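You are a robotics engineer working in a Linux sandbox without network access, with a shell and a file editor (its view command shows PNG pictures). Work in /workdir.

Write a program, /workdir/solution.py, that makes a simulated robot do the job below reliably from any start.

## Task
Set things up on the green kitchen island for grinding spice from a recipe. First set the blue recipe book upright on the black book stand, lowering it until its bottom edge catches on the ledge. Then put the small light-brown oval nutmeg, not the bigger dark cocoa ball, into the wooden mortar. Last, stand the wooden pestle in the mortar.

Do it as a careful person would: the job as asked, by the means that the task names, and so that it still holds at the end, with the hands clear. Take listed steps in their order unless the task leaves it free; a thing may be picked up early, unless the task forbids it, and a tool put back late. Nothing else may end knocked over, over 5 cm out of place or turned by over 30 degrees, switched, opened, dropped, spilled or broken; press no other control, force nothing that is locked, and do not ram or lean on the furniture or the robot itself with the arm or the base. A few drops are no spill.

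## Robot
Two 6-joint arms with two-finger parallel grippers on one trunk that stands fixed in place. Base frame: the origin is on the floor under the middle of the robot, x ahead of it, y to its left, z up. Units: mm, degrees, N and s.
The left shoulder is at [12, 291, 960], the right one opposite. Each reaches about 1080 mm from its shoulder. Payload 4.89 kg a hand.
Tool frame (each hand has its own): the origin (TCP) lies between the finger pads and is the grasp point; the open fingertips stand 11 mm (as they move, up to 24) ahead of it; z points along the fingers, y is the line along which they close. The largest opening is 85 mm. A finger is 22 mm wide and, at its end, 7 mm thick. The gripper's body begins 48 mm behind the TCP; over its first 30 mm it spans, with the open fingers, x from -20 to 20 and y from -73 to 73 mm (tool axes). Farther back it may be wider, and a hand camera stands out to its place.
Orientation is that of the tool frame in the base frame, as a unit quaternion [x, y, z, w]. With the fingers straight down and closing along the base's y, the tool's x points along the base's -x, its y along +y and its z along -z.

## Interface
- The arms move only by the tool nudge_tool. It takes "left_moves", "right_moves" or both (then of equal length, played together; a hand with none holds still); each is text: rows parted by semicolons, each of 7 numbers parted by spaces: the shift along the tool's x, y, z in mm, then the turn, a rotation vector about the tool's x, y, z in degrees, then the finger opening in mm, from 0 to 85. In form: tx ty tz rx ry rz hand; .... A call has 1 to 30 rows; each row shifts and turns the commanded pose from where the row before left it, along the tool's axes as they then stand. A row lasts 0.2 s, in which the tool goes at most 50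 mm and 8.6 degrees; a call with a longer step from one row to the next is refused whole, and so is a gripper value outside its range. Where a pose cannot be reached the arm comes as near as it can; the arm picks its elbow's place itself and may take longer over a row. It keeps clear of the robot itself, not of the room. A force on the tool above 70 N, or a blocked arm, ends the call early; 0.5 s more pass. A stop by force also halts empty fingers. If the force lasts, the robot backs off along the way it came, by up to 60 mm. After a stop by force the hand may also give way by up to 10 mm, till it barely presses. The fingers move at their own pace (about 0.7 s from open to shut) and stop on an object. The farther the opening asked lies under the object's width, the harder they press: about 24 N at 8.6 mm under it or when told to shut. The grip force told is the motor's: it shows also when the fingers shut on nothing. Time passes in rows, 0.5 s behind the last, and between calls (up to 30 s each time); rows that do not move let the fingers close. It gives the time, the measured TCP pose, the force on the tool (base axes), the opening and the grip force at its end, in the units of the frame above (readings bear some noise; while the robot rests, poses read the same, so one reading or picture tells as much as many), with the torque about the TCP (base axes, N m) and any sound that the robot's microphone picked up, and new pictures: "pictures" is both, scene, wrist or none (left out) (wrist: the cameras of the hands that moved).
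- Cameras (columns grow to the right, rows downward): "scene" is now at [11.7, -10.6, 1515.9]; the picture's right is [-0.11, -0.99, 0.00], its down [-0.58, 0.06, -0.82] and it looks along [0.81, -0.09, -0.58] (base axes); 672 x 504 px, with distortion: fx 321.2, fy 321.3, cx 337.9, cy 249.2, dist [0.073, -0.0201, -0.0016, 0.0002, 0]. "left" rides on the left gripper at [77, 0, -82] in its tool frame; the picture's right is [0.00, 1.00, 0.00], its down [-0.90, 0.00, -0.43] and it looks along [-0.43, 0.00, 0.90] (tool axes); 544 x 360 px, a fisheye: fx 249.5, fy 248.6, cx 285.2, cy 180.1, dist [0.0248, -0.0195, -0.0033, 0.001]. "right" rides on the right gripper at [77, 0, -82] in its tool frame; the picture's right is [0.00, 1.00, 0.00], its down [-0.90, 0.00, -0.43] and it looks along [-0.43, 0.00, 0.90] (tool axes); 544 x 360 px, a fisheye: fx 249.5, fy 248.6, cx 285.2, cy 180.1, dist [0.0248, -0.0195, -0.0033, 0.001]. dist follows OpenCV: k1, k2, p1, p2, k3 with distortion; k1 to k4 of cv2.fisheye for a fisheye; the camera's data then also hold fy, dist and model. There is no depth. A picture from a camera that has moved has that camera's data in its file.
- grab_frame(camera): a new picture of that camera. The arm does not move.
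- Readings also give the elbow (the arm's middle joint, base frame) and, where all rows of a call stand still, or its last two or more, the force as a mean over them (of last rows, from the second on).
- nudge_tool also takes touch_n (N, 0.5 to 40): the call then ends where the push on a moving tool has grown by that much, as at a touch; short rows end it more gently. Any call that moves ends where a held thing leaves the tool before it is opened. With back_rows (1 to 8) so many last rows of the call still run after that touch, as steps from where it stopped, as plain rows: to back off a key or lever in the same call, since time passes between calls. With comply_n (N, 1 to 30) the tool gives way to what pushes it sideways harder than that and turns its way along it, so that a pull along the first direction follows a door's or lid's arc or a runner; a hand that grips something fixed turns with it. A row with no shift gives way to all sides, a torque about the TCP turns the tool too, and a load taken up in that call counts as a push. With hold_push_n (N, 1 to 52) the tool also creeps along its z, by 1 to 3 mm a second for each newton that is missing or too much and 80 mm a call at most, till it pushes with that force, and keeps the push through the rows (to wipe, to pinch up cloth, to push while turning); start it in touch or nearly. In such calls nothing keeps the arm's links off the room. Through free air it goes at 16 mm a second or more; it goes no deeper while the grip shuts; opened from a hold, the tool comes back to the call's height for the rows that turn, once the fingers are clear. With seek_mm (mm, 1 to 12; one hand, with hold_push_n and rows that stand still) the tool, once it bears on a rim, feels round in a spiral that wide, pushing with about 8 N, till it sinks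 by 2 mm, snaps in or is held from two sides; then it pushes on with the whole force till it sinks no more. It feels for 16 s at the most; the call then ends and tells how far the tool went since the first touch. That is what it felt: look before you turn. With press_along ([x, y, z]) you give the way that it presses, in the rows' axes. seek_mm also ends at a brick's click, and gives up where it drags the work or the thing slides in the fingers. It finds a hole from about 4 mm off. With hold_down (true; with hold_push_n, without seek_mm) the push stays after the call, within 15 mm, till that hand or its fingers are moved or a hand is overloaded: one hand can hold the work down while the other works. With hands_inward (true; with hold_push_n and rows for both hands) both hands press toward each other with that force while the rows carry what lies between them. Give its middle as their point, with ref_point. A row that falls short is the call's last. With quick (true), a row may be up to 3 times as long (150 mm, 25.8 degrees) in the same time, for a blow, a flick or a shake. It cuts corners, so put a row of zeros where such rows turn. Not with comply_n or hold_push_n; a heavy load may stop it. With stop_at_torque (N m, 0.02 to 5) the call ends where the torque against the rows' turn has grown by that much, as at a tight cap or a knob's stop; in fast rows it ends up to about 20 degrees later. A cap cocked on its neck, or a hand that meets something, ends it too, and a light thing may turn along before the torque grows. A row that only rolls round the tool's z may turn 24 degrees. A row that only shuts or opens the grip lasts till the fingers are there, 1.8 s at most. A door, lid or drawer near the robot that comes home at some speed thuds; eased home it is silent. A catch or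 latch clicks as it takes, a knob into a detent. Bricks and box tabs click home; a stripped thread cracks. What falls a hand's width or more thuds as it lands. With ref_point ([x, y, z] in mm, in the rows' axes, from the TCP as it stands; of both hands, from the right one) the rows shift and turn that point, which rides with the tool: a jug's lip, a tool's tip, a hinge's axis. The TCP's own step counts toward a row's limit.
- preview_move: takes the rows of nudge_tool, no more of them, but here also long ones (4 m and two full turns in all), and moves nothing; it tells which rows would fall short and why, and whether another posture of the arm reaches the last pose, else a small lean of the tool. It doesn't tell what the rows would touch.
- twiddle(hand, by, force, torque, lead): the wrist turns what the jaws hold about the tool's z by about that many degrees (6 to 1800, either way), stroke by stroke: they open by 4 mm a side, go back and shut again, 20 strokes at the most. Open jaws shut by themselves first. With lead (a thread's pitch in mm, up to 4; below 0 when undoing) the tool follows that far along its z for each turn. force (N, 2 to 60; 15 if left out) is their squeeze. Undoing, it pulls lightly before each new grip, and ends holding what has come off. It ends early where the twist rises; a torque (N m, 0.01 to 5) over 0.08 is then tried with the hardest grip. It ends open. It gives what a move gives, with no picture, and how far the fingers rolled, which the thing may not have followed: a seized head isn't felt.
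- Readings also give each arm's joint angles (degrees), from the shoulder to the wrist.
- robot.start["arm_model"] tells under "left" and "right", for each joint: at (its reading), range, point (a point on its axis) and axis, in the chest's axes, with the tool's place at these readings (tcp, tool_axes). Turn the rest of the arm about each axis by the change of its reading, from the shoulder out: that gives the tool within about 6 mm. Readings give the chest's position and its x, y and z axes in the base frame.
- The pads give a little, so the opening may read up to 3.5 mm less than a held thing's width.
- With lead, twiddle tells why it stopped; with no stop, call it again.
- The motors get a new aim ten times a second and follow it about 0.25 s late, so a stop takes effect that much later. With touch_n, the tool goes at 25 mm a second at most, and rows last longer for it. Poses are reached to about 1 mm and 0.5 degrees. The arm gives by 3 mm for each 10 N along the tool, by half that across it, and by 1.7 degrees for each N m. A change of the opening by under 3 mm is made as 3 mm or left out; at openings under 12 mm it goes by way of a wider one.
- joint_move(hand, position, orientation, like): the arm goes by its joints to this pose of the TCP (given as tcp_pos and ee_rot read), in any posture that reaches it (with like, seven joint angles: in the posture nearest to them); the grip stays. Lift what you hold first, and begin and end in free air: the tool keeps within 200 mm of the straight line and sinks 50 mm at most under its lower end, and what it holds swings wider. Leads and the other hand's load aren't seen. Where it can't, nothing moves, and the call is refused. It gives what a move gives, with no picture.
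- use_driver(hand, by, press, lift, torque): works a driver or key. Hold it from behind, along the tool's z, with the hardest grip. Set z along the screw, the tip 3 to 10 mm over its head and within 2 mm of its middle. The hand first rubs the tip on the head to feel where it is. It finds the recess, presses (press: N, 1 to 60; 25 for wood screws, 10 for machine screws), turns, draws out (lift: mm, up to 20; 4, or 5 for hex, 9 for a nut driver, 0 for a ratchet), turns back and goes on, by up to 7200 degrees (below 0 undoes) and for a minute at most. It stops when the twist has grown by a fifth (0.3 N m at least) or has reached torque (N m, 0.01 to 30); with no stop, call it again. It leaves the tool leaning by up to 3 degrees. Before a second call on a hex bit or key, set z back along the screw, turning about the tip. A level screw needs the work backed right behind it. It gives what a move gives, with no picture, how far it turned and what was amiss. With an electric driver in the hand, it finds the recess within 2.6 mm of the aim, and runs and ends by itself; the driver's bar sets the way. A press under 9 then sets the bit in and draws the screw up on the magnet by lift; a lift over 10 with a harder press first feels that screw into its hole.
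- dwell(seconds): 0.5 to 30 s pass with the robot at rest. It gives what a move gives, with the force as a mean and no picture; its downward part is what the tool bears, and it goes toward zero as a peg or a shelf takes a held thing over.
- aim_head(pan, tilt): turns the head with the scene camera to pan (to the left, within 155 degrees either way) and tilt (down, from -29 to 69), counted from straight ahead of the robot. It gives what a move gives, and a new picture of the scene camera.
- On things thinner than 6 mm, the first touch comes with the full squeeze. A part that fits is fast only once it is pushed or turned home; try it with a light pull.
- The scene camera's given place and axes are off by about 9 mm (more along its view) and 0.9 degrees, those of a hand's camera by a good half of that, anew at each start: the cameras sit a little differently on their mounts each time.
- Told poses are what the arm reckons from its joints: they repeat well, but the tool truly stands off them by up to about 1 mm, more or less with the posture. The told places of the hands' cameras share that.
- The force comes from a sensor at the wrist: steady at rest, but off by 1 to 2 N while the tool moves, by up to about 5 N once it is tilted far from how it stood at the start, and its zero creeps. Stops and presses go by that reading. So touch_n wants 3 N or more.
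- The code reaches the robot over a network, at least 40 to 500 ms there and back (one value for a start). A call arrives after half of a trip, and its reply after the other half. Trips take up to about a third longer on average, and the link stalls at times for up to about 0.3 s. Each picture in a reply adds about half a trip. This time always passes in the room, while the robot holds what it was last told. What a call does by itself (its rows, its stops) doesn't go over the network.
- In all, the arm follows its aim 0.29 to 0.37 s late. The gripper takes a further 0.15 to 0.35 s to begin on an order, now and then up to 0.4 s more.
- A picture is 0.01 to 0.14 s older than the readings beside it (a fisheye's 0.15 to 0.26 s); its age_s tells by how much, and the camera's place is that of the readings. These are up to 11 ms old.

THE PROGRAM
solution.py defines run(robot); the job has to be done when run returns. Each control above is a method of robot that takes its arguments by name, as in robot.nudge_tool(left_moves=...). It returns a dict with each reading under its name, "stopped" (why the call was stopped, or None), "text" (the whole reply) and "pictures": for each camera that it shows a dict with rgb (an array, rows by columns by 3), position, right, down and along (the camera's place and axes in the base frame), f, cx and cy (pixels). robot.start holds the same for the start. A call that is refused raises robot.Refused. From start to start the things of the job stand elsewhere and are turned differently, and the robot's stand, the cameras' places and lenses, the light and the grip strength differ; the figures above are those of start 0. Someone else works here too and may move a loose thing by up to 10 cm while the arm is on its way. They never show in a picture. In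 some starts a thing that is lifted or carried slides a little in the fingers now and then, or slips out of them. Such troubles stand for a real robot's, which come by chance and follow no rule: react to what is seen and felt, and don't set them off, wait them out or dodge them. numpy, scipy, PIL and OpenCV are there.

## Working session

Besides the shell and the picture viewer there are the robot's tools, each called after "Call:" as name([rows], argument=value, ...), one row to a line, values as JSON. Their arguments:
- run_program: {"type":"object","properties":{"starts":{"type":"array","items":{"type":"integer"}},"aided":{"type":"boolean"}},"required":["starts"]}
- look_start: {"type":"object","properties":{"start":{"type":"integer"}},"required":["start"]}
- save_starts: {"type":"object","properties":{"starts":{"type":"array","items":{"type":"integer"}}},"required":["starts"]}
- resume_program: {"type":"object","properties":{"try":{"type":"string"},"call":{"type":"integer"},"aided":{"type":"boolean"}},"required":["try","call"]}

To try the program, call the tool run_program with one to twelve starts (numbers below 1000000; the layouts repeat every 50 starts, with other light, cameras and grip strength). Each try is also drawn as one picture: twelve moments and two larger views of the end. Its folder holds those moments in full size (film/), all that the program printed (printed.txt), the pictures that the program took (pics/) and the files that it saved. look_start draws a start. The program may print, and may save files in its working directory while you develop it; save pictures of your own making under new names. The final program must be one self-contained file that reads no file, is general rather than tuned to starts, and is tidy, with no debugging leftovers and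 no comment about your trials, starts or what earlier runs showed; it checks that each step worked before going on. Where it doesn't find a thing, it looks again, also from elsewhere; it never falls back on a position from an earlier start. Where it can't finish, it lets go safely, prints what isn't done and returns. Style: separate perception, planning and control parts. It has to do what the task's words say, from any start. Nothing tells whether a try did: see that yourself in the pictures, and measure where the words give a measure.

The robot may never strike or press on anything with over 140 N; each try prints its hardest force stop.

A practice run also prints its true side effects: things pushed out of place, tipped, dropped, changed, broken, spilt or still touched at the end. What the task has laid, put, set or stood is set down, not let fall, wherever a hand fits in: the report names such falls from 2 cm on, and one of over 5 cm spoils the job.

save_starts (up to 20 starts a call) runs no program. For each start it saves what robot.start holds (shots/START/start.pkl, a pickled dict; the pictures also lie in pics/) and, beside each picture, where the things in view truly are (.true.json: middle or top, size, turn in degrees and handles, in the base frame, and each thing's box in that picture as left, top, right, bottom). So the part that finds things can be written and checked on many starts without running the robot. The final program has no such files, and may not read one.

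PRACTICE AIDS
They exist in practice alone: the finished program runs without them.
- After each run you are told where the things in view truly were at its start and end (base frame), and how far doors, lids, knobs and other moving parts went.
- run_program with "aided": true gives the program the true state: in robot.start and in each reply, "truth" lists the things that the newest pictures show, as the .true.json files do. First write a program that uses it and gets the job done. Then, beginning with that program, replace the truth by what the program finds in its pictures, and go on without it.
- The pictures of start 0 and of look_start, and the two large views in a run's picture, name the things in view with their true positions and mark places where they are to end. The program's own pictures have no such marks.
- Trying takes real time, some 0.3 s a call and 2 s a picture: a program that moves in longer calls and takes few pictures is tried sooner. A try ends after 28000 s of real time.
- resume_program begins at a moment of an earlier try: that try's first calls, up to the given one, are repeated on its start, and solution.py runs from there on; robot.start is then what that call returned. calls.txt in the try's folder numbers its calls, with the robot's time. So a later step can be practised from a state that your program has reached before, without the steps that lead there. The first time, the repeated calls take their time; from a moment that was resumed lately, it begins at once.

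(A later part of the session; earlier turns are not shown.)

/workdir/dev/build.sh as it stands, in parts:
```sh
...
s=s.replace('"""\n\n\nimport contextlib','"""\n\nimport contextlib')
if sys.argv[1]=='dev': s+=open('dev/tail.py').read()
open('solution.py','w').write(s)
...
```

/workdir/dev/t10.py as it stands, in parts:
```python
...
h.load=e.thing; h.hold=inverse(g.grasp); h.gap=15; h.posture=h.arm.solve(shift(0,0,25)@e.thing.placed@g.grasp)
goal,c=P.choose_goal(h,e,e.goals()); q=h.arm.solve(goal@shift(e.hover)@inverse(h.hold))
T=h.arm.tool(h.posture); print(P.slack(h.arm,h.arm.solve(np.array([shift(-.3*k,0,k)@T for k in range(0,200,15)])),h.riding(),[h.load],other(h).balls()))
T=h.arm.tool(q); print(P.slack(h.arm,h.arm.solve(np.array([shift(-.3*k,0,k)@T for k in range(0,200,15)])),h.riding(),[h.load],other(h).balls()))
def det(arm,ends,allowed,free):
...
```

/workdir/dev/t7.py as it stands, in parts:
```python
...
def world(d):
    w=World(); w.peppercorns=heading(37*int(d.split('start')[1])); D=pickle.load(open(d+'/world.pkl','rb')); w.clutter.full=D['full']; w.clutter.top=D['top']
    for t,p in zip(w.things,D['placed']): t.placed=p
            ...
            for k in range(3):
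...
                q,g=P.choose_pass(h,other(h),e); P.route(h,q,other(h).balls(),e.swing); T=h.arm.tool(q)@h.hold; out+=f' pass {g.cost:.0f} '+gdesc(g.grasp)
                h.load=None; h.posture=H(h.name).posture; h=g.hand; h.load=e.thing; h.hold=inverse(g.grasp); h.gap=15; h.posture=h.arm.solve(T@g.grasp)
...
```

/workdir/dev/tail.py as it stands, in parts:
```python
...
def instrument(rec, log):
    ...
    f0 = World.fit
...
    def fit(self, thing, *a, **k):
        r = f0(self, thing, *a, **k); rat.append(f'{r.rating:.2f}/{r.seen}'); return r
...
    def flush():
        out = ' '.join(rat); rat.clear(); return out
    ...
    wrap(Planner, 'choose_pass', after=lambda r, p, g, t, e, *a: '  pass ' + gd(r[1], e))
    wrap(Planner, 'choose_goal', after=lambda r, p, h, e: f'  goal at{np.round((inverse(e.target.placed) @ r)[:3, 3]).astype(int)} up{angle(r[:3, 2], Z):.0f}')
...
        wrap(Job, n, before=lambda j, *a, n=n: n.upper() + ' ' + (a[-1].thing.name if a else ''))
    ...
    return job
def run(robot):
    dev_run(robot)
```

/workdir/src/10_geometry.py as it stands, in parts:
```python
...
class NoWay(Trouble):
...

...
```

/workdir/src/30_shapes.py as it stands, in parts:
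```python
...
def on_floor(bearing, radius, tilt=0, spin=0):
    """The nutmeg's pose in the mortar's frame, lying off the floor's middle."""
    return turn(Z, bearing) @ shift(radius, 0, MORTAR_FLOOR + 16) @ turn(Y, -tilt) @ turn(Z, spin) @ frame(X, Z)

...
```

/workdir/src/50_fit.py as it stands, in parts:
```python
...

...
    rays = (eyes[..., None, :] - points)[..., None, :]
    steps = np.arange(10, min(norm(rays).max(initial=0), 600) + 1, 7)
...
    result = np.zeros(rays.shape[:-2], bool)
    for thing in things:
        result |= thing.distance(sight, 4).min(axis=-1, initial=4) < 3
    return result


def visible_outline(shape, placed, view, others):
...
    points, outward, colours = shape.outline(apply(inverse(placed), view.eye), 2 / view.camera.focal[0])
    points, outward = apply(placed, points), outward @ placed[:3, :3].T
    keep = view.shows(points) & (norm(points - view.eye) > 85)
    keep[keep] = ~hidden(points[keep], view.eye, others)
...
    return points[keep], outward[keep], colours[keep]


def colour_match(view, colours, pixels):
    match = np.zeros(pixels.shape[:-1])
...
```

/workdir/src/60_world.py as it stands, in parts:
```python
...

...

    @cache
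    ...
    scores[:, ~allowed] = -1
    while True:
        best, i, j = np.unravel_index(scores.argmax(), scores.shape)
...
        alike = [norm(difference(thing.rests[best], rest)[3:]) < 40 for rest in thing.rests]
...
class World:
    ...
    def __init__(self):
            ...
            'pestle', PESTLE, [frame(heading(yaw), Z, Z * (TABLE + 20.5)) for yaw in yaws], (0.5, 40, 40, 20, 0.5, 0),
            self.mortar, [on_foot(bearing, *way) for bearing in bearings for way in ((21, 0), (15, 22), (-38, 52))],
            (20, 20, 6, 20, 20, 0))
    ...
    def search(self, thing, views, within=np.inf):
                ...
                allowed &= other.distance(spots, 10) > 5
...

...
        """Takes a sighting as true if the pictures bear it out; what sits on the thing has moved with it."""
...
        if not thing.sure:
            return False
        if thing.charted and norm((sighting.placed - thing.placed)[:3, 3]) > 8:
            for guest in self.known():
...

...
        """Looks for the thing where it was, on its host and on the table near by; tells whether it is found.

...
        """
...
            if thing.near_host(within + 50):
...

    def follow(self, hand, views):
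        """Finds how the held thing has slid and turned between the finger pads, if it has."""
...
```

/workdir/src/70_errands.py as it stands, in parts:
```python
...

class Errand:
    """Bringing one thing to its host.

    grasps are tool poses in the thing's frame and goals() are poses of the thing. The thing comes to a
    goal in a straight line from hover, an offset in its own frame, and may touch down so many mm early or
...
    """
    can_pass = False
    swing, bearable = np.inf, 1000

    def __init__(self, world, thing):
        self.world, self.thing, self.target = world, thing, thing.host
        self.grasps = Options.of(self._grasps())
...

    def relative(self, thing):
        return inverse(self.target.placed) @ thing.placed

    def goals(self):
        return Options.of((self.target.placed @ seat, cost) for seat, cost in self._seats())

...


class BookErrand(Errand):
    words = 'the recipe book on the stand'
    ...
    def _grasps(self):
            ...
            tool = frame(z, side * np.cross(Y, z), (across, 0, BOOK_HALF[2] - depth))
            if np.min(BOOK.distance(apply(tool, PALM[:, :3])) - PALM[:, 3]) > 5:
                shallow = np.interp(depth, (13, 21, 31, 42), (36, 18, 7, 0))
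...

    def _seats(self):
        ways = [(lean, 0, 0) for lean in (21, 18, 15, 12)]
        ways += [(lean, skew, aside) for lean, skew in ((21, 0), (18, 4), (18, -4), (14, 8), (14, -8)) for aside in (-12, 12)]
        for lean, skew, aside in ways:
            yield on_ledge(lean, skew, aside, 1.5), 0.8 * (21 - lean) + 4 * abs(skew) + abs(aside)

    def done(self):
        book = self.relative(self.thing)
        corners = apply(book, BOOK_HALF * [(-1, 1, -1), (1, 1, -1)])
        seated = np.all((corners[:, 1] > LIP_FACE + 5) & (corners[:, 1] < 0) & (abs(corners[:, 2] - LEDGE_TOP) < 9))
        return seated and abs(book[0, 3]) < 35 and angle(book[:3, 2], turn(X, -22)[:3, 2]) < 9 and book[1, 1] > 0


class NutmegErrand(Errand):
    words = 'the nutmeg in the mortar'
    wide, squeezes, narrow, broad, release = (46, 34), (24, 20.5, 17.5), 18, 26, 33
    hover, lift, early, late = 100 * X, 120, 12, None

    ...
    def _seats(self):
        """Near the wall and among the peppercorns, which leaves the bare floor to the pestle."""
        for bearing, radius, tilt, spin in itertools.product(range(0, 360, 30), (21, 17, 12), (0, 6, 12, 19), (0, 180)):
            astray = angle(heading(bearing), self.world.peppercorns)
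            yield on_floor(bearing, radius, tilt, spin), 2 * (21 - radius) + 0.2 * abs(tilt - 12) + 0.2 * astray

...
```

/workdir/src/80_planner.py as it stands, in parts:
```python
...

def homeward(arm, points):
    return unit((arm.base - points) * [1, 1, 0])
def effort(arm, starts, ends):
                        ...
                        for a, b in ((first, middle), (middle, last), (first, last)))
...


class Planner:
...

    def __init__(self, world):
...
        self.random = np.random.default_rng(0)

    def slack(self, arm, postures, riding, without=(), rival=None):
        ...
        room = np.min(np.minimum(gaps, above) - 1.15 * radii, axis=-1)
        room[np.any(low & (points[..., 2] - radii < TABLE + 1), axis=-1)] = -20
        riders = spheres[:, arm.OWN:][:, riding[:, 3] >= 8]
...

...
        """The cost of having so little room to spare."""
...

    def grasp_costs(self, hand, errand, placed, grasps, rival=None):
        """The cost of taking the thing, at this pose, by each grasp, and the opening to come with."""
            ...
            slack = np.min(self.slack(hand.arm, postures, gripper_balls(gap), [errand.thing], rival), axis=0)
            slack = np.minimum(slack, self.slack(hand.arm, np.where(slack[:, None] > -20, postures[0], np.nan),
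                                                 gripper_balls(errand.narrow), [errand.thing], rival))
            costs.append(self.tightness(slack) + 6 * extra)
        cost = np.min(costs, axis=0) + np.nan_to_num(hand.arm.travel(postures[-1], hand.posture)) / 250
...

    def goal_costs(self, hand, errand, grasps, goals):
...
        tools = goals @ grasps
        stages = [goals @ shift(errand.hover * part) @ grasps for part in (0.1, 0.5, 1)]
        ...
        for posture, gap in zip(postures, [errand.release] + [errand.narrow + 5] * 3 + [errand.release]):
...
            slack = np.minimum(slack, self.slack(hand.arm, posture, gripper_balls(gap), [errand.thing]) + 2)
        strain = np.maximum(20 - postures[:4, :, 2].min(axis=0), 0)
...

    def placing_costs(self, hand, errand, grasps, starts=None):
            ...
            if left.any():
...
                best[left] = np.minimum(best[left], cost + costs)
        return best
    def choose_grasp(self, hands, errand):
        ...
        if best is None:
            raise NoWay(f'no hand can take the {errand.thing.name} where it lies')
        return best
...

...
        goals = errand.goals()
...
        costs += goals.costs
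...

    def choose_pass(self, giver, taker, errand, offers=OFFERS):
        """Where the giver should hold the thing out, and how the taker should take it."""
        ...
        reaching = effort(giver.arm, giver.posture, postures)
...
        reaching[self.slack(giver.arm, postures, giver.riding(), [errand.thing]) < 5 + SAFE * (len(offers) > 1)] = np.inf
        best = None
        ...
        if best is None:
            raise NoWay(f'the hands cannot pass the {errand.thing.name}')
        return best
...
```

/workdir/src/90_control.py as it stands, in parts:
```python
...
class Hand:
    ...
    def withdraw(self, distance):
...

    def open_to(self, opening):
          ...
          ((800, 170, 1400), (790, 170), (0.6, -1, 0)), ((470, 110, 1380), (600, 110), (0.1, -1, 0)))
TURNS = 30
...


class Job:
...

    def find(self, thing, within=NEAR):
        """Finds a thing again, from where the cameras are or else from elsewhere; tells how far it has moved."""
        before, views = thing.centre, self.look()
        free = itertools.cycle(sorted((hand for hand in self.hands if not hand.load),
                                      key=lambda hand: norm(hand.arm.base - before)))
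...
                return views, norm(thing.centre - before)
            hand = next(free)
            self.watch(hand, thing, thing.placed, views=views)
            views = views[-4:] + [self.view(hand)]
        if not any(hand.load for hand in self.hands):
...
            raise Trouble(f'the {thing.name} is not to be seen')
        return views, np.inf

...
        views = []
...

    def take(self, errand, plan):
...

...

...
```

```bash
cd /workdir/dev; python - <<'EOF'
from sub import *
# ---- perception
between('50','def hidden(','def colour_match','''def hidden(points, eyes, things, way=1):
    """Which of the points one of the things hides from each eye; with way -1, which have one behind them."""
    rays = (eyes[..., None, :] - points)[..., None, :]
    steps = np.arange(10, min(norm(rays).max(initial=0), 600) + 1, 7)
    sight = points[:, None] + way * unit(rays) * np.minimum(steps, norm(rays))[..., None]
    result = np.zeros(rays.shape[:-2], bool)
    for thing in things:
        result |= thing.distance(sight, 4).min(axis=-1, initial=4) < 3
    return result


def visible_outline(shape, placed, view, others):
    """The outline points that are not too near, not hidden and not lost against a thing of the same colour."""
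    points, outward, colours = shape.outline(apply(inverse(placed), view.eye), 2 / view.camera.focal[0])
    points, outward = apply(placed, points), outward @ placed[:3, :3].T
    keep = view.shows(points) & (norm(points - view.eye) > 85)
    keep[keep] = ~hidden(points[keep], view.eye, others)
    alike = [other for other in others if other.shape.colours[0] == shape.colours[0]]
    keep[keep] = ~hidden(points[keep], view.eye, alike, -1)
    return points[keep], outward[keep], colours[keep]


''')
sub('60','''def rough_poses(thing, views, allowed, count):
    """Where over the table the pictures show the thing's colours in its shape, best first."""
''','''def rough_poses(thing, views, allowed):
    """Yields poses on the table in which the pictures show the thing's colours in its shape, best first."""
''')
sub('60','''    found = []
    for _ in range(count):
''','''    while True:
''')
sub('60',"found.append(shift(CORNER[:2] + CELL * np.array([i, j]), 0) @ thing.rests[best])","yield shift(CORNER[:2] + CELL * np.array([i, j]), 0) @ thing.rests[best]")
sub('60',"] = -1\n    return found\n","] = -1\n")
sub('60',"        return self.fit(thing, rough_poses(thing, views, allowed, 8), views, thing.spread)\n",
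'''        guesses, sightings = rough_poses(thing, views, allowed), []
        while len(sightings) < 4 and not any(sighting.rating > CLEAR for sighting in sightings):
            sightings.append(self.fit(thing, list(itertools.islice(guesses, 8)), views, thing.spread))
        return max(sightings, key=lambda sighting: sighting.rating)
''')
between('60','    def _settle(','        if thing.charted and norm','''    def _settle(self, thing, sighting, views, least=FAIR):
        """Takes a sighting as true if the pictures bear it out; what sits on the thing has moved with it."""
        thing.sure = sighting.rating > least
        if not thing.sure:
            return False
''')
between('60','    def locate(','    def follow(','''    def locate(self, thing, views, within=NEAR, least=FAIR):
        """Looks for the thing where it was, on its host and on the table near by; tells whether it is found.

        It takes better evidence to believe that the thing has moved than that it has not.
        """
        stayed = self.fit(thing, [thing.placed], views, thing.freedom if thing.near_host(70) else thing.spread)
        rivals = [(stayed, 0)]
        if stayed.rating < CLEAR:
            rivals.append((self.search(thing, views, within), 0.16))
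            if thing.near_host(within + 50):
                rivals.append((self.fit(thing, thing.host.placed @ thing.seats, views, thing.freedom), 0.05))
        best, doubt = max(rivals, key=lambda rival: rival[0].rating - rival[1])
        return self._settle(thing, best, views, least + doubt)

''')
sub('60',"((19, 0), (15, 22), (-38, 52))","((21, 0), (15, 22), (-38, 52))")

# ---- errands
between('70','class Errand:','class BookErrand','''class Errand:
    """Bringing one thing to its host.

    grasps are tool poses in the thing's frame and goals() are poses of the thing. The thing comes to a
    goal in a straight line from hover, an offset in its own frame, and may touch down so many mm early or
    late; with no late, it is let go at the goal without touching. The fingers come in opened to one of wide,
    are told the squeezes until they press, read between narrow and broad while they hold, and open to release.
    Goals that cost more than bearable call for another grasp. snags are where the thing touched too early.
    """
    can_pass = False
    swing, bearable = np.inf, 1000

    def __init__(self, world, thing):
        self.world, self.thing, self.target = world, thing, thing.host
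        self.grasps = Options.of(self._grasps())
        self.origin, self.snags, self.releases = None, [], 0

    def relative(self, thing):
        return inverse(self.target.placed) @ thing.placed

    def goals(self):
        return Options.of((self.target.placed @ seat, cost) for seat, cost in self._seats())

    def may_release(self, goal):
        """Whether the held thing, where it has come down, may be let go."""
        return dot(apply(inverse(goal), self.thing.placed[:3, 3]), unit(self.hover)) < self.early


''')
sub('70',"- PALM[:, 3]) > 3:","- PALM[:, 3]) > 5:")
sub('70',"(46, 34), (24, 20.5, 17.5), 18, 26, 26","(46, 34), (24, 20.5, 17.5), 18, 26, 33")
sub('70',"100 * X, 120, 12, 14","100 * X, 120, 12, None")
sub('70',"(24, 20, 14), (5, 12, 19)","(21, 17, 12), (0, 6, 12, 19)")
sub('70',"2 * (24 - radius) + 0.2 * abs(tilt - 12)","2 * (21 - radius) + 0.2 * abs(tilt - 12)")
sub('30',"MORTAR_FLOOR + 14)","MORTAR_FLOOR + 16)")
between('70','''    def _seats(self):
        """Upright''',None,'''    def _seats(self):
        """Upright on the bare part of the floor, clear of the nutmeg."""
        taken = np.array([self.relative(self.world.nutmeg)[:3, 3], *self.snags]) * [1, 1, 0]
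        bearing = max(range(0, 360, 10), key=lambda bearing: angle(heading(bearing), self.world.peppercorns)
                      - np.sum(6 * np.maximum(33 - norm(22 * heading(bearing) - taken), 0)))
        for spin in range(0, 360, 15):
            yield on_foot(bearing, 22) @ turn(Z, spin), 0

    def may_release(self, goal):
        return super().may_release(goal) and angle(self.thing.placed[:3, 2], Z) < 3.5

    def done(self):
        """It is to stand on its foot; if it has tipped over several times, leaning on the rim will do."""
        pestle = self.relative(self.thing)
        foot, lean = apply(pestle, -100 * Z), angle(pestle[:3, 2], Z)
        return norm(foot[:2]) < 50 and foot[2] < MORTAR_FLOOR + 30 and lean < (12, 12, 12, 40, 40, 60)[min(self.releases, 5)]
''')

# ---- planner
between('80','def tightness(','def homeward(','')
sub('80','''class Planner:
    def __init__(self, world):
        self.world = world
''','''class Planner:
    """leeway is how much of the safety margins a grasp or a placement may use up."""

    def __init__(self, world):
        self.world, self.leeway = world, 0
''')
sub('80','''    def grasp_costs(self''','''    def tightness(self, slack):
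        """The cost of having so little room to spare."""
        return np.where(slack > -self.leeway, 2 * np.maximum(8 - slack, 0), np.inf)

    def grasp_costs(self''')
sub('80',"TABLE + 1), axis=-1)] = -1","TABLE + 1), axis=-1)] = -20")
sub('80',"np.where(slack[:, None] > 0, postures[0], np.nan)","np.where(slack[:, None] > -20, postures[0], np.nan)")
sub('80',"costs.append(tightness(slack)","costs.append(self.tightness(slack)")
between('80','    def goal_costs(','        tools = goals @ grasps','''    def goal_costs(self, hand, errand, grasps, goals):
        """The cost of setting the thing down, for pairs of grasps and goals, and the postures to hover in."""
''')
sub('80',"posture[slack <= 0] = np.nan","posture[slack <= -self.leeway] = np.nan")
sub('80',"        return tightness(slack) + np.nan_to_num(strain + (0 if starts is None else effort(hand.arm, starts, postures[3])))",
"        return self.tightness(slack) + np.nan_to_num(strain), postures[3]")
sub('80','''                costs = self.goal_costs(hand, errand, grasps[left], goal, None if starts is None else starts[left])
''','''                costs, hovers = self.goal_costs(hand, errand, grasps[left], goal)
                if starts is not None:
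                    costs += effort(hand.arm, starts[left], hovers)
''')
sub('80',"    return arm.travel(starts, ends) / 200 + 0.5 * np.maximum(one + two - direct - 30, 0)","    return np.nan_to_num(arm.travel(starts, ends) / 200 + 0.5 * np.maximum(one + two - direct - 30, 0))")
between('80','    def choose_goal(','    def choose_pass(','''    def choose_goal(self, hand, errand):
        """The best pose to set the held thing down in."""
        goals = errand.goals()
        costs, hovers = self.goal_costs(hand, errand, inverse(hand.hold), goals.poses)
        costs += goals.costs
        if costs.min() > errand.bearable:
            raise NoWay(f'the {errand.target.name} is out of reach with this grasp')
        costs[costs > errand.bearable] = np.inf
        return goals.poses[np.argmin(costs + effort(hand.arm, hand.posture, hovers))]

''')
sub('80',"raise Trouble(f'no hand can take","raise NoWay(f'no hand can take")
sub('80',"raise Trouble(f'the hands cannot pass","raise NoWay(f'the hands cannot pass")
sub('80',"        reaching[self.slack(giver.arm, postures,","        reaching[np.isnan(giver.arm.solve(offers @ held @ shift(0, 0, -STANDOFF))[:, 0])] += 40\n        reaching[self.slack(giver.arm, postures,")
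sub('10','"""No route was found for an arm."""','"""No grasp, placement or route was found."""')

# ---- control
sub('90','''        self.move(line(self.tool, self.tool @ shift(0, 0, -distance), 8))
''','''        """Draws the fingers straight back, as far as the arm can."""
        way = line(self.tool, self.tool @ shift(0, 0, -distance), 8)
        self._play([*way, way[-1], way[-1]])
''')
between('90','    def find(self','    def take(self','''    def find(self, thing, within=NEAR):
        """Finds a thing again, from where the cameras are or else from elsewhere; tells how far it has moved."""
        before, views = thing.centre, self.look()
        free = itertools.cycle(sorted((hand for hand in self.hands if not hand.load),
                                      key=lambda hand: norm(hand.arm.base - before)))
        for least in (FAIR, FAIR, 0.36, 0.33):
            if self.world.locate(thing, views, within, least):
                return views, norm(thing.centre - before)
            hand = next(free)
            self.watch(hand, thing, thing.placed, views=views)
            views = views[-4:] + [self.view(hand)]
        if not any(hand.load for hand in self.hands):
            views = views[-2:] + self.survey()
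        if not self.world.locate(thing, views, np.inf, 0.3):
            raise Trouble(f'the {thing.name} is not to be seen')
        return views, np.inf

    def inspect(self, thing):
        """Looks at a thing from new sides, to learn how much room there is round it."""
        views = []
        for hand in 2 * [hand for hand in self.hands if not hand.load]:
            self.watch(hand, thing, thing.placed, views=views)
            views.append(self.view(hand))
            self.world.clutter.carve(views[-1])
        self.world.locate(thing, views)

''')
sub('90',"- tool[:3, 3]) > 5:","- tool[:3, 3]) > 7:")
sub('90','''        errand.origin, thing.sure = thing.placed, False
        self.take(errand, plan)
        hand.move(line(hand.tool, shift(25 * Z + 6 * homeward(hand.arm, thing.centre)) @ hand.tool, 6))
''','''        errand.origin, thing.sure = thing.placed, False
        self.take(errand, plan)
        lift = 25 * Z + (0 if thing.near_host(70) else 6) * homeward(hand.arm, thing.centre)
        hand.move(line(hand.tool, shift(lift) @ hand.tool, 6))

    def put_back(self, hand, errand):
        """Sets the held thing down where it was taken from, or else straight below."""
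        tool = shift(0, 0, -300) @ hand.tool
        with contextlib.suppress(NoWay):
            back = errand.origin @ inverse(hand.hold)
            self.go(hand, hand.arm.solve(shift(0, 0, 25) @ back), swing=errand.swing)
            tool = shift(0, 0, -6) @ back
        hand.creep(tool, step=3)
        hand.open_to(errand.wide[-1])
        hand.withdraw(STANDOFF)
''')
between('90','    def line_up(','def run(robot)','''    def line_up(self, hand, errand):
        """Brings the held thing over its goal, looking on the way, and gives that goal."""
        thing = errand.thing
        for attempt in range(6):
            goal = self.planner.choose_goal(hand, errand)
            hover, tool = (goal @ shift(offset) @ inverse(hand.hold) for offset in (errand.hover, 0 * Z))
            step = difference(hand.tool, hover)
            if attempt and norm(step[:3]) < 8 and norm(step[3:]) < 4:
                return goal
            plans = hand.arm.solve(np.array([hover, tool, tool @ shift(0, 0, -STANDOFF)]))
            self.go(hand, plans[0], swing=errand.swing, short=0 if attempt else 120)
            if not attempt:
                self.watch(self.other(hand), thing, goal @ shift(errand.hover) if thing.pivots else goal, plans)
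            views, _ = self.find(errand.target)
            if thing.pivots:
                self.world.follow(hand, views)
        raise Trouble(f'the {thing.name} does not come to rest over the {errand.target.name}')

    def set_down(self, hand, errand):
        """Lowers the held thing onto its target, and lets go once touch and pictures agree."""
        thing, target, goal = errand.thing, errand.target, self.line_up(hand, errand)

        def tool(height):
            return goal @ shift(height * unit(errand.hover)) @ inverse(hand.hold)

        touched = (hand.creep(tool(norm(errand.hover)), tool(errand.early + 4))
                   or hand.creep(tool(-(errand.late or 0)), step=2))
        before, views = target.centre, self.look()
        self.world.locate(target, views)
        if thing.pivots:
            self.world.follow(hand, views)
        if (errand.late and not touched) or not errand.may_release(goal) or norm(target.centre - before) > 12:
            if touched and not errand.may_release(goal):
                errand.snags.append(apply(inverse(target.placed), goal[:3, 3]))
            hand.move(line(hand.tool, tool(norm(errand.hover)), 8))
            raise Trouble(f'the {thing.name} did not come down on the {target.name} as it should')
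        errand.releases += 1
        hand.open_to(errand.release)
        hand.withdraw(STANDOFF)

    def deliver(self, hand, errand):
        """Sets the held thing down on its target or, where this grasp will not do, changes the grasp."""
        try:
            self.set_down(hand, errand)
        except NoWay:
            if errand.can_pass:
                self.pass_over(hand, errand)
            elif self.planner.leeway > 2 * LEEWAY:
                self.put_back(hand, errand)
            else:
                raise

    def carry_out(self, errand):
        """Works at an errand, a step at a time, until its thing is seen to rest at the target."""
        thing, stuck = errand.thing, False
        self.planner.leeway = 0
        for _ in range(TURNS):
            hand = self.holder(thing)
            try:
                if stuck:
                    stuck, self.planner.leeway = False, min(self.planner.leeway + LEEWAY, 4 * LEEWAY)
                    self.inspect(errand.target if hand else thing)
                elif hand:
                    self.deliver(hand, errand)
                elif not thing.sure:
                    self.find(thing, 2 * NEAR)
                elif not errand.done():
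                    self.pick_up(errand)
                if thing.sure and not self.holder(thing) and errand.done():
                    return
            except Trouble as trouble:
                print(f'Trying again: {trouble}.')
                stuck = isinstance(trouble, NoWay)
        raise Trouble('too many attempts failed')

    def run(self):
        errands = [kind(self.world) for kind in (BookErrand, NutmegErrand, PestleErrand)]
        try:
            self.world.chart(self.survey())
            while errands:
                self.carry_out(errands[0])
                errands.pop(0)
        except Trouble as trouble:
            print(f'Giving up: {trouble}. Not done: {", ".join(errand.words for errand in errands)}.')
        for hand in sorted(self.hands, key=lambda hand: hand.load is None):
            with contextlib.suppress(Trouble):
                if hand.load:
                    self.put_back(hand, errands[0])
                self.go(hand, hand.home)


''')
sub('90',"TURNS = 14\n","TURNS = 30\nLEEWAY = 3.0\n")
sub('dev/tail.py',"""lambda r, p, h, e, g: f'  goal cost{r[1]:.0f} at{np.round((inverse(e.target.placed) @ r[0])[:3, 3]).astype(int)} up{angle(r[0][:3, 2], Z):.0f}')""",
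"""lambda r, p, h, e: f'  goal at{np.round((inverse(e.target.placed) @ r)[:3, 3]).astype(int)} up{angle(r[:3, 2], Z):.0f}')""")
sub('dev/tail.py',"for n in ('pick_up', 'set_down', 'pass_over', 'survey'):","for n in ('pick_up', 'set_down', 'pass_over', 'survey', 'put_back'):")
sub('dev/tail.py',"""    def fit(self, thing, *a, **k):
        r = f0(self, thing, *a, **k); rat.append(f'{r.rating:.2f}/{r.seen}'); return r
    World.fit = fit
""","""    f1 = World.search
    def fit(self, thing, *a, **k):
        r = f0(self, thing, *a, **k); rat.append(f'{r.rating:.2f}/{r.seen}'); return r
    def search(self, *a, **k):
        n = len(rat); r = f1(self, *a, **k); rat[n:] = [f's{r.rating:.2f}/{r.seen}']; return r
    World.fit, World.search = fit, search
""")
s=open('t7.py').read()
s=s.replace("""                goal,c=P.choose_goal(h,e,e.goals())
                if c<70 or not e.can_pass: break
""","""                try: goal=P.choose_goal(h,e); G=e.goals(); c=(P.goal_costs(h,e,inverse(h.hold),G.poses)[0]+G.costs).min(); break
                except NoWay:
                    if not e.can_pass: raise
""").replace("w=World(); D=","w=World(); w.peppercorns=heading(37*int(d.split('start')[1])); D=")
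open('t7.py','w').write(s)
EOF
cd ..; dev/build.sh dev; cd dev; (python t7.py "range(0,12)" > /tmp/a.txt &  python t7.py "range(12,40)" > /tmp/b.txt; wait); cat /tmp/a.txt /tmp/b.txt | cut -c1-220
```

```text
1776 solution.py
 0 | r 38 g26 phi-45 a-24 d21 s1 ->7 L4/964 sl13 t1 | l 16 g46  ->9 L2/368 sl24 t2 | l 13 g50  ->0 L3/640 sl16 t1
 1 | r 38 g40 phi-45 a0 d21 s-1 ->5 L4/1152 sl13 t1 | l 16 g46  ->10 L3/456 sl23 t2 | l 13 g50  ->0 L2/692 sl6 t1
 2 | r 37 g26 phi45 a24 d21 s-1 ->5 L3/740 sl11 t1 | l 18 g46  ->12 L2/728 sl25 t2 | l 14 g50  ->0 L3/708 sl7 t1
 3 | r 37 g40 phi-45 a0 d21 s-1 ->5 L4/1076 sl12 t1 | l 17 g46  ->11 L2/764 sl25 t2 | l 17 g50  ->0 L3/740 sl6 t1
 4 | r 81 g40 phi-75 a46 d21 s1 pass 19 phi45 a-62 d42 s1 ->9 L3/1416 sl19 t6 | l 21 g46  ->14 L2/704 sl19 t2 | l 19 g50  ->0 L3/740 sl7 t1
 5 | r 40 g26 phi-45 a0 d21 s-1 ->5 L4/1332 sl11 t1 | l 21 g46  ->14 L2/864 sl25 t3 | l 14 g50  ->0 L3/712 sl7 t1
 6 | l 56 g40 phi60 a-46 d13 s1 ->4 L3/976 sl12 t2 | l 18 g46  ->11 L2/728 sl18 t2 | l 17 g50  ->0 L5/1056 sl7 t1
 7 | l 47 g26 phi60 a-62 d31 s1 ->7 L4/1104 sl13 t1 | l 17 g46  ->11 L2/632 sl26 t2 | l 35 g38  ->0 L2/824 sl1 t1
 8 | l 57 g26 phi60 a-46 d13 s1 ->4 L4/1324 sl12 t2 | l 16 g46  ->10 L2/656 sl27 t2 | l 16 g50  ->0 L4/828 sl5 t1
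 9 | r 86 g40 phi-75 a46 d21 s1 pass 18 phi0 a-46 d31 s1 ->4 L2/876 sl17 t6 | l 13 g46  ->9 L3/356 sl20 t1 | l 20 g50  ->0 L4/908 sl7 t1
10 | r 34 g26 phi30 a24 d21 s-1 ->2 L4/928 sl13 t1 | l 16 g46  ->11 L2/456 sl26 t3 | l 13 g50  ->0 L3/764 sl6 t1
11 | r 56 g40 phi-60 a46 d21 s-1 ->7 L4/1496 sl11 t3 | l 17 g46  ->11 L2/476 sl22 t4 | l 34 g38  ->0 L3/824 sl6 t1
12 | r 87 g40 phi-75 a46 d21 s1 pass 148 phi75 a-44 d110 s1 pass 17 phi-60 a62 d42 s-1 ->9 L2/908 sl20 t9 | l 17 g46  ->10 L2/844 sl25 t2 | l 24 g50  ->0 L4/804 sl4 t1
13 | r 51 g26 phi-60 a62 d31 s-1 ->7 L6/2216 sl10 t2 | l 16 g46  ->9 L2/736 sl25 t2 | l 14 g50  ->0 L3/692 sl7 t1
14 | r 27 g26 phi-15 a-24 d31 s-1 ->5 L4/896 sl12 t1 | l 18 g46  ->10 L1/940 sl18 t2 | l 14 g50  ->0 L2/672 sl7 t1
15 | r 29 g26 phi-15 a0 d31 s-1 ->6 L6/1584 sl10 t2 | l 17 g46  ->12 L2/468 sl24 t3 !!no hand can take the pestle where it lies
16 | r 86 g40 phi-75 a46 d21 s1 pass 148 phi75 a-44 d110 s1 pass 144 phi-75 a46 d42 s-1 pass 144 phi75 a-44 d110 s1 !!there is no free way for the arm | l 25 g46  ->17 L2/912 sl25 t2 | l 14 g50  ->0 L3/796 sl8 t1
17 | l 47 g26 phi60 a-62 d31 s1 ->7 L4/960 sl12 t1 | l 15 g46  ->9 L2/416 sl26 t2 | l 18 g50  ->0 L2/704 sl1 t1
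18 | r 24 g40 phi0 a0 d31 s1 ->4 L3/1004 sl12 t1 | l 15 g46  ->10 L2/604 sl20 t1 | l 13 g50  ->0 L2/724 sl4 t1
19 | r 27 g26 phi-30 a0 d31 s-1 ->7 L4/1056 sl10 t1 | l 17 g46  ->11 L2/436 sl19 t2 | l 13 g50  ->0 L2/664 sl17 t1
20 | r 40 g26 phi-45 a0 d21 s-1 ->8 L5/1772 sl10 t1 | l 15 g46  ->11 L2/472 sl25 t2 | l 25 g50  ->0 L2/660 sl-2 t1
21 | r 38 g26 phi-45 a0 d21 s-1 ->5 L4/1120 sl11 t2 | l 15 g46  ->9 L2/660 sl25 t2 | l 15 g50  ->0 L4/1068 sl6 t1
23 | r 39 g40 phi-45 a0 d21 s-1 ->5 L4/1952 sl13 t2 | l 17 g46  ->11 L2/744 sl26 t2 | l 16 g50  ->0 L3/756 sl7 t1
24 | r 82 g26 phi-60 a46 d21 s1 pass 18 phi75 a-62 d42 s1 ->7 L2/900 sl18 t5 | l 23 g46  ->16 L2/760 sl26 t2 | l 13 g50  ->0 L3/680 sl8 t1
```

Call:
run_program(starts=[0,2,5,8,9,10,11,12,13,14,17,18], aided=true)

```text
start 0: the program ran to its end; ended at 385 s after 136 calls; force stops 0; side effects: none; picture: runs/016_start0/film.png
truly, at the start (base frame, mm): recipe book middle [638.0, -390.0, 1048.0], turned -90.0 degrees; book stand middle [843.0, -108.0, 1041.0], turned -101.0 degrees; nutmeg middle [558.0, -122.0, 950.0], turned 120.0 degrees; wooden mortar middle [735.0, 166.0, 993.0], turned 107.0 degrees; pestle middle [809.0, 364.0, 961.0], turned -180.0 degrees
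truly, at the end (base frame, mm): recipe book middle [845.0, -115.0, 1059.0], turned -102.0 degrees; book stand middle [844.0, -108.0, 1041.0], turned -102.0 degrees; nutmeg middle [733.0, 144.0, 990.0], turned 64.0 degrees; wooden mortar middle [735.0, 166.0, 993.0], turned 107.0 degrees; pestle middle [734.0, 186.0, 1075.0], turned 55.0 degrees; soup pot middle [580.0, -389.0, 1020.0], turned 90.0 degrees
truly, parts that move: left island drawer slides from 0 (shut) to 343 (open) mm: 0 at the start, 0 to 0 on the way, 0 at the end
t385 calls137 real883 cpu48

start 2: the program ran to its end; ended at 285 s after 106 calls; force stops 0; side effects: none; picture: runs/016_start2/film.png
truly, at the start (base frame, mm): recipe book middle [638.0, -390.0, 1048.0], turned -90.0 degrees; book stand middle [696.0, -73.0, 1041.0], turned -49.0 degrees; nutmeg middle [510.0, 307.0, 950.0], turned 47.0 degrees; wooden mortar middle [768.0, 196.0, 993.0], turned 57.0 degrees; pestle middle [809.0, 363.0, 961.0], turned -180.0 degrees
truly, at the end (base frame, mm): recipe book middle [700.0, -70.0, 1060.0], turned -49.0 degrees; book stand middle [697.0, -72.0, 1041.0], turned -49.0 degrees; nutmeg middle [752.0, 180.0, 989.0], turned 78.0 degrees; wooden mortar middle [768.0, 196.0, 993.0], turned 57.0 degrees; pestle middle [769.0, 216.0, 1075.0], turned 11.0 degrees; soup pot middle [580.0, -390.0, 1020.0], turned 90.0 degrees
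t285 calls107 real649 cpu37

start 5: the program ran to its end; ended at 328 s after 112 calls; force stops 0; side effects: none; picture: runs/016_start5/film.png
truly, at the start (base frame, mm): recipe book middle [638.0, -340.0, 1048.0], turned -90.0 degrees; book stand middle [770.0, 17.0, 1041.0], turned 161.0 degrees; nutmeg middle [582.0, 102.0, 950.0], turned -62.0 degrees; wooden mortar middle [811.0, 269.0, 993.0], turned 5.0 degrees; pestle middle [809.0, 414.0, 961.0], turned -180.0 degrees
truly, at the end (base frame, mm): recipe book middle [765.0, 12.0, 1061.0], turned 161.0 degrees; book stand middle [770.0, 17.0, 1041.0], turned 161.0 degrees; nutmeg middle [784.0, 253.0, 989.0], turned -141.0 degrees; wooden mortar middle [810.0, 270.0, 993.0], turned 5.0 degrees; pestle middle [833.0, 270.0, 1075.0], turned -44.0 degrees; soup pot middle [580.0, -340.0, 1020.0], turned 90.0 degrees
truly, parts that move: left island drawer slides from 0 (shut) to 343 (open) mm: 0 at the start, 0 to 0 on the way, 0 at the end
t328 calls113 real716 cpu38

start 8: the program ran to its end; ended at 325 s after 115 calls; force stops 0; side effects: none; picture: runs/016_start8/film.png
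truly, at the start (base frame, mm): recipe book middle [638.0, -340.0, 1048.0], turned -90.0 degrees; book stand middle [786.0, 18.0, 1041.0], turned 14.0 degrees; nutmeg middle [446.0, 116.0, 950.0], turned -125.0 degrees; wooden mortar middle [756.0, 247.0, 993.0], turned -69.0 degrees; pestle middle [809.0, 414.0, 961.0], turned -180.0 degrees
truly, at the end (base frame, mm): recipe book middle [781.0, 22.0, 1060.0], turned 14.0 degrees; book stand middle [786.0, 19.0, 1041.0], turned 14.0 degrees; nutmeg middle [744.0, 267.0, 989.0], turned -43.0 degrees; wooden mortar middle [756.0, 247.0, 993.0], turned -69.0 degrees; pestle middle [777.0, 242.0, 1075.0], turned -113.0 degrees; soup pot middle [580.0, -340.0, 1020.0], turned 90.0 degrees
truly, parts that move: left island drawer slides from 0 (shut) to 343 (open) mm: 0 at the start, 0 to 0 on the way, 0 at the end
t325 calls116 real732 cpu56

start 9: the program ran to its end; ended at 323 s after 118 calls; force stops 0; side effects: none; picture: runs/016_start9/film.png
truly, at the start (base frame, mm): recipe book middle [688.0, -340.0, 1048.0], turned -90.0 degrees; book stand middle [846.0, 3.0, 1041.0], turned 33.0 degrees; nutmeg middle [704.0, 375.0, 950.0], turned -54.0 degrees; wooden mortar middle [844.0, 297.0, 993.0], turned -91.0 degrees; pestle middle [859.0, 413.0, 961.0], turned -180.0 degrees
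truly, at the end (base frame, mm): recipe book middle [844.0, 6.0, 1060.0], turned 33.0 degrees; book stand middle [846.0, 3.0, 1041.0], turned 33.0 degrees; nutmeg middle [851.0, 321.0, 990.0], turned -104.0 degrees; wooden mortar middle [844.0, 297.0, 993.0], turned -91.0 degrees; pestle middle [849.0, 276.0, 1075.0], turned -137.0 degrees; soup pot middle [630.0, -340.0, 1020.0], turned 90.0 degrees
t323 calls119 real757 cpu45

start 10: the program ran to its end; ended at 359 s after 135 calls; force stops 0; side effects: none; picture: runs/016_start10/film.png
truly, at the start (base frame, mm): recipe book middle [588.0, -340.0, 1048.0], turned -90.0 degrees; book stand middle [796.0, -70.0, 1041.0], turned 5.0 degrees; nutmeg middle [577.0, -48.0, 950.0], turned 73.0 degrees; wooden mortar middle [676.0, 201.0, 993.0], turned 41.0 degrees; pestle middle [759.0, 414.0, 961.0], turned -180.0 degrees
truly, at the end (base frame, mm): recipe book middle [790.0, -68.0, 1059.0], turned 6.0 degrees; book stand middle [796.0, -70.0, 1041.0], turned 6.0 degrees; nutmeg middle [666.0, 180.0, 989.0], turned 49.0 degrees; wooden mortar middle [676.0, 201.0, 993.0], turned 41.0 degrees; pestle middle [686.0, 221.0, 1075.0], turned -4.0 degrees; soup pot middle [530.0, -340.0, 1020.0], turned 90.0 degrees; lid middle [710.0, 520.0, 1052.0], turned -100.0 degrees; cocoa ball middle [520.0, 280.0, 956.0], turned 90.0 degrees
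truly, parts that move: left island drawer slides from 0 (shut) to 343 (open) mm: 0 at the start, 0 to 0 on the way, 0 at the end
107 Trying again: the pestle slipped out of the fingers.
t359 calls136 real820 cpu59

start 11: the program ran to its end; ended at 312 s after 104 calls; force stops 0; side effects: none; picture: runs/016_start11/film.png
truly, at the start (base frame, mm): recipe book middle [688.0, -290.0, 1048.0], turned -90.0 degrees; book stand middle [850.0, 50.0, 1041.0], turned 168.0 degrees; nutmeg middle [626.0, 5.0, 950.0], turned 49.0 degrees; wooden mortar middle [831.0, 278.0, 993.0], turned 73.0 degrees; pestle middle [859.0, 464.0, 961.0], turned -180.0 degrees
truly, at the end (base frame, mm): recipe book middle [847.0, 49.0, 1059.0], turned 168.0 degrees; book stand middle [850.0, 50.0, 1041.0], turned 168.0 degrees; nutmeg middle [818.0, 261.0, 990.0], turned 19.0 degrees; wooden mortar middle [831.0, 278.0, 993.0], turned 73.0 degrees; pestle middle [834.0, 299.0, 1075.0], turned 26.0 degrees; soup pot middle [631.0, -290.0, 1020.0], turned 90.0 degrees
truly, parts that move: left island drawer slides from 0 (shut) to 343 (open) mm: 0 at the start, 0 to 0 on the way, 0 at the end
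t312 calls105 real682 cpu44

start 12: the program ran to its end; ended at 375 s after 147 calls; force stops 0; side effects: none; picture: runs/016_start12/film.png
truly, at the start (base frame, mm): recipe book middle [688.0, -340.0, 1048.0], turned -90.0 degrees; book stand middle [903.0, -6.0, 1041.0], turned -176.0 degrees; nutmeg middle [528.0, 136.0, 950.0], turned -108.0 degrees; wooden mortar middle [841.0, 293.0, 993.0], turned -92.0 degrees; pestle middle [859.0, 414.0, 961.0], turned -180.0 degrees
truly, at the end (base frame, mm): recipe book middle [900.0, -9.0, 1059.0], turned -176.0 degrees; book stand middle [903.0, -7.0, 1041.0], turned -176.0 degrees; nutmeg middle [849.0, 322.0, 989.0], turned -82.0 degrees; wooden mortar middle [841.0, 293.0, 993.0], turned -92.0 degrees; pestle middle [839.0, 271.0, 1075.0], turned -140.0 degrees; soup pot middle [630.0, -340.0, 1020.0], turned 90.0 degrees
truly, parts that move: left island drawer slides from 0 (shut) to 343 (open) mm: 0 at the start, 0 to 0 on the way, 0 at the end
108 Trying again: the pestle slipped out of the fingers.
t375 calls148 real853 cpu51

start 13: the program ran to its end; ended at 595 s after 201 calls; force stops 1, the hardest at 73 N; side effects: none; picture: runs/016_start13/film.png
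truly, at the start (base frame, mm): recipe book middle [638.0, -390.0, 1048.0], turned -90.0 degrees; book stand middle [798.0, -31.0, 1041.0], turned -161.0 degrees; nutmeg middle [471.0, 115.0, 950.0], turned -125.0 degrees; wooden mortar middle [708.0, 149.0, 993.0], turned -99.0 degrees; pestle middle [809.0, 363.0, 961.0], turned -180.0 degrees
truly, at the end (base frame, mm): recipe book middle [795.0, -35.0, 1059.0], turned -162.0 degrees; book stand middle [799.0, -32.0, 1041.0], turned -162.0 degrees; nutmeg middle [708.0, 172.0, 989.0], turned -76.0 degrees; wooden mortar middle [708.0, 149.0, 993.0], turned -99.0 degrees; pestle middle [715.0, 128.0, 1075.0], turned -142.0 degrees; soup pot middle [580.0, -390.0, 1020.0], turned 90.0 degrees
truly, parts that move: left island drawer slides from 0 (shut) to 343 (open) mm: 0 at the start, 0 to 0 on the way, 0 at the end
49 Trying again: the fingers met something on their way to the recipe book.
58 Trying again: the fingers met something on their way to the recipe book.
67 Trying again: the fingers met something on their way to the recipe book.
76 Trying again: the fingers met something on their way to the recipe book.
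85 Trying again: the fingers met something on their way to the recipe book.
94 Trying again: the fingers met something on their way to the recipe book.
103 Trying again: the fingers met something on their way to the recipe book.
131 Trying again: the left arm did not get there: it fell short.
t595 calls202 real1329 cpu83

start 14: the program ran to its end; ended at 299 s after 104 calls; force stops 0; side effects: none; picture: runs/016_start14/film.png
truly, at the start (base frame, mm): recipe book middle [588.0, -390.0, 1048.0], turned -90.0 degrees; book stand middle [822.0, -109.0, 1041.0], turned -155.0 degrees; nutmeg middle [502.0, 342.0, 950.0], turned 66.0 degrees; wooden mortar middle [704.0, 132.0, 993.0], turned -22.0 degrees; pestle middle [759.0, 364.0, 961.0], turned -180.0 degrees; cocoa ball middle [520.0, 230.0, 956.0], turned 90.0 degrees
truly, at the end (base frame, mm): recipe book middle [813.0, -125.0, 1061.0], turned -156.0 degrees; book stand middle [825.0, -113.0, 1041.0], turned -156.0 degrees; nutmeg middle [678.0, 131.0, 990.0], turned -13.0 degrees; wooden mortar middle [704.0, 132.0, 993.0], turned -22.0 degrees; pestle middle [725.0, 126.0, 1075.0], turned -68.0 degrees; soup pot middle [530.0, -390.0, 1020.0], turned 90.0 degrees; lid middle [710.0, 470.0, 1052.0], turned -100.0 degrees
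truly, parts that move: left island drawer slides from 0 (shut) to 343 (open) mm: 0 at the start, 0 to 0 on the way, 0 at the end
t299 calls105 real659 cpu34

start 17: the program ran to its end; ended at 308 s after 113 calls; force stops 0; side effects: none; picture: runs/016_start17/film.png
truly, at the start (base frame, mm): recipe book middle [638.0, -290.0, 1048.0], turned -90.0 degrees; book stand middle [892.0, -2.0, 1041.0], turned -8.0 degrees; nutmeg middle [609.0, 10.0, 950.0], turned -57.0 degrees; wooden mortar middle [717.0, 198.0, 993.0], turned 67.0 degrees; pestle middle [809.0, 464.0, 961.0], turned -180.0 degrees
truly, at the end (base frame, mm): recipe book middle [889.0, 1.0, 1059.0], turned -8.0 degrees; book stand middle [892.0, -1.0, 1041.0], turned -8.0 degrees; nutmeg middle [704.0, 182.0, 990.0], turned 56.0 degrees; wooden mortar middle [717.0, 198.0, 993.0], turned 67.0 degrees; pestle middle [721.0, 217.0, 1075.0], turned 18.0 degrees; soup pot middle [580.0, -290.0, 1020.0], turned 90.0 degrees; cocoa ball middle [570.0, 330.0, 956.0], turned 90.0 degrees
truly, parts that move: left island drawer slides from 0 (shut) to 343 (open) mm: 0 at the start, 0 to 0 on the way, 0 at the end
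33 Trying again: the fingers met something on their way to the recipe book.
t308 calls114 real711 cpu49

start 18: the program ran to its end; ended at 305 s after 140 calls; force stops 0; side effects: none; picture: runs/016_start18/film.png
truly, at the start (base frame, mm): recipe book middle [588.0, -340.0, 1048.0], turned -90.0 degrees; book stand middle [762.0, -61.0, 1041.0], turned 73.0 degrees; nutmeg middle [462.0, 269.0, 950.0], turned 180.0 degrees; wooden mortar middle [704.0, 219.0, 993.0], turned 38.0 degrees; pestle middle [759.0, 413.0, 961.0], turned -180.0 degrees
truly, at the end (base frame, mm): recipe book middle [758.0, -60.0, 1060.0], turned 73.0 degrees; book stand middle [762.0, -61.0, 1041.0], turned 73.0 degrees; nutmeg middle [692.0, 192.0, 990.0], turned -121.0 degrees; wooden mortar middle [704.0, 219.0, 993.0], turned 38.0 degrees; pestle middle [717.0, 234.0, 1075.0], turned -10.0 degrees; soup pot middle [530.0, -340.0, 1020.0], turned 90.0 degrees; lid middle [710.0, 520.0, 1052.0], turned -100.0 degrees; cocoa ball middle [520.0, 280.0, 956.0], turned 90.0 degrees
truly, parts that move: left island drawer slides from 0 (shut) to 343 (open) mm: 0 at the start, 0 to 0 on the way, 0 at the end
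46 Trying again: the recipe book did not come down on the book stand as it should.
54 Trying again: the recipe book did not come down on the book stand as it should.
62 Trying again: the recipe book did not come down on the book stand as it should.
70 Trying again: the recipe book did not come down on the book stand as it should.
t305 calls141 real726 cpu53
```

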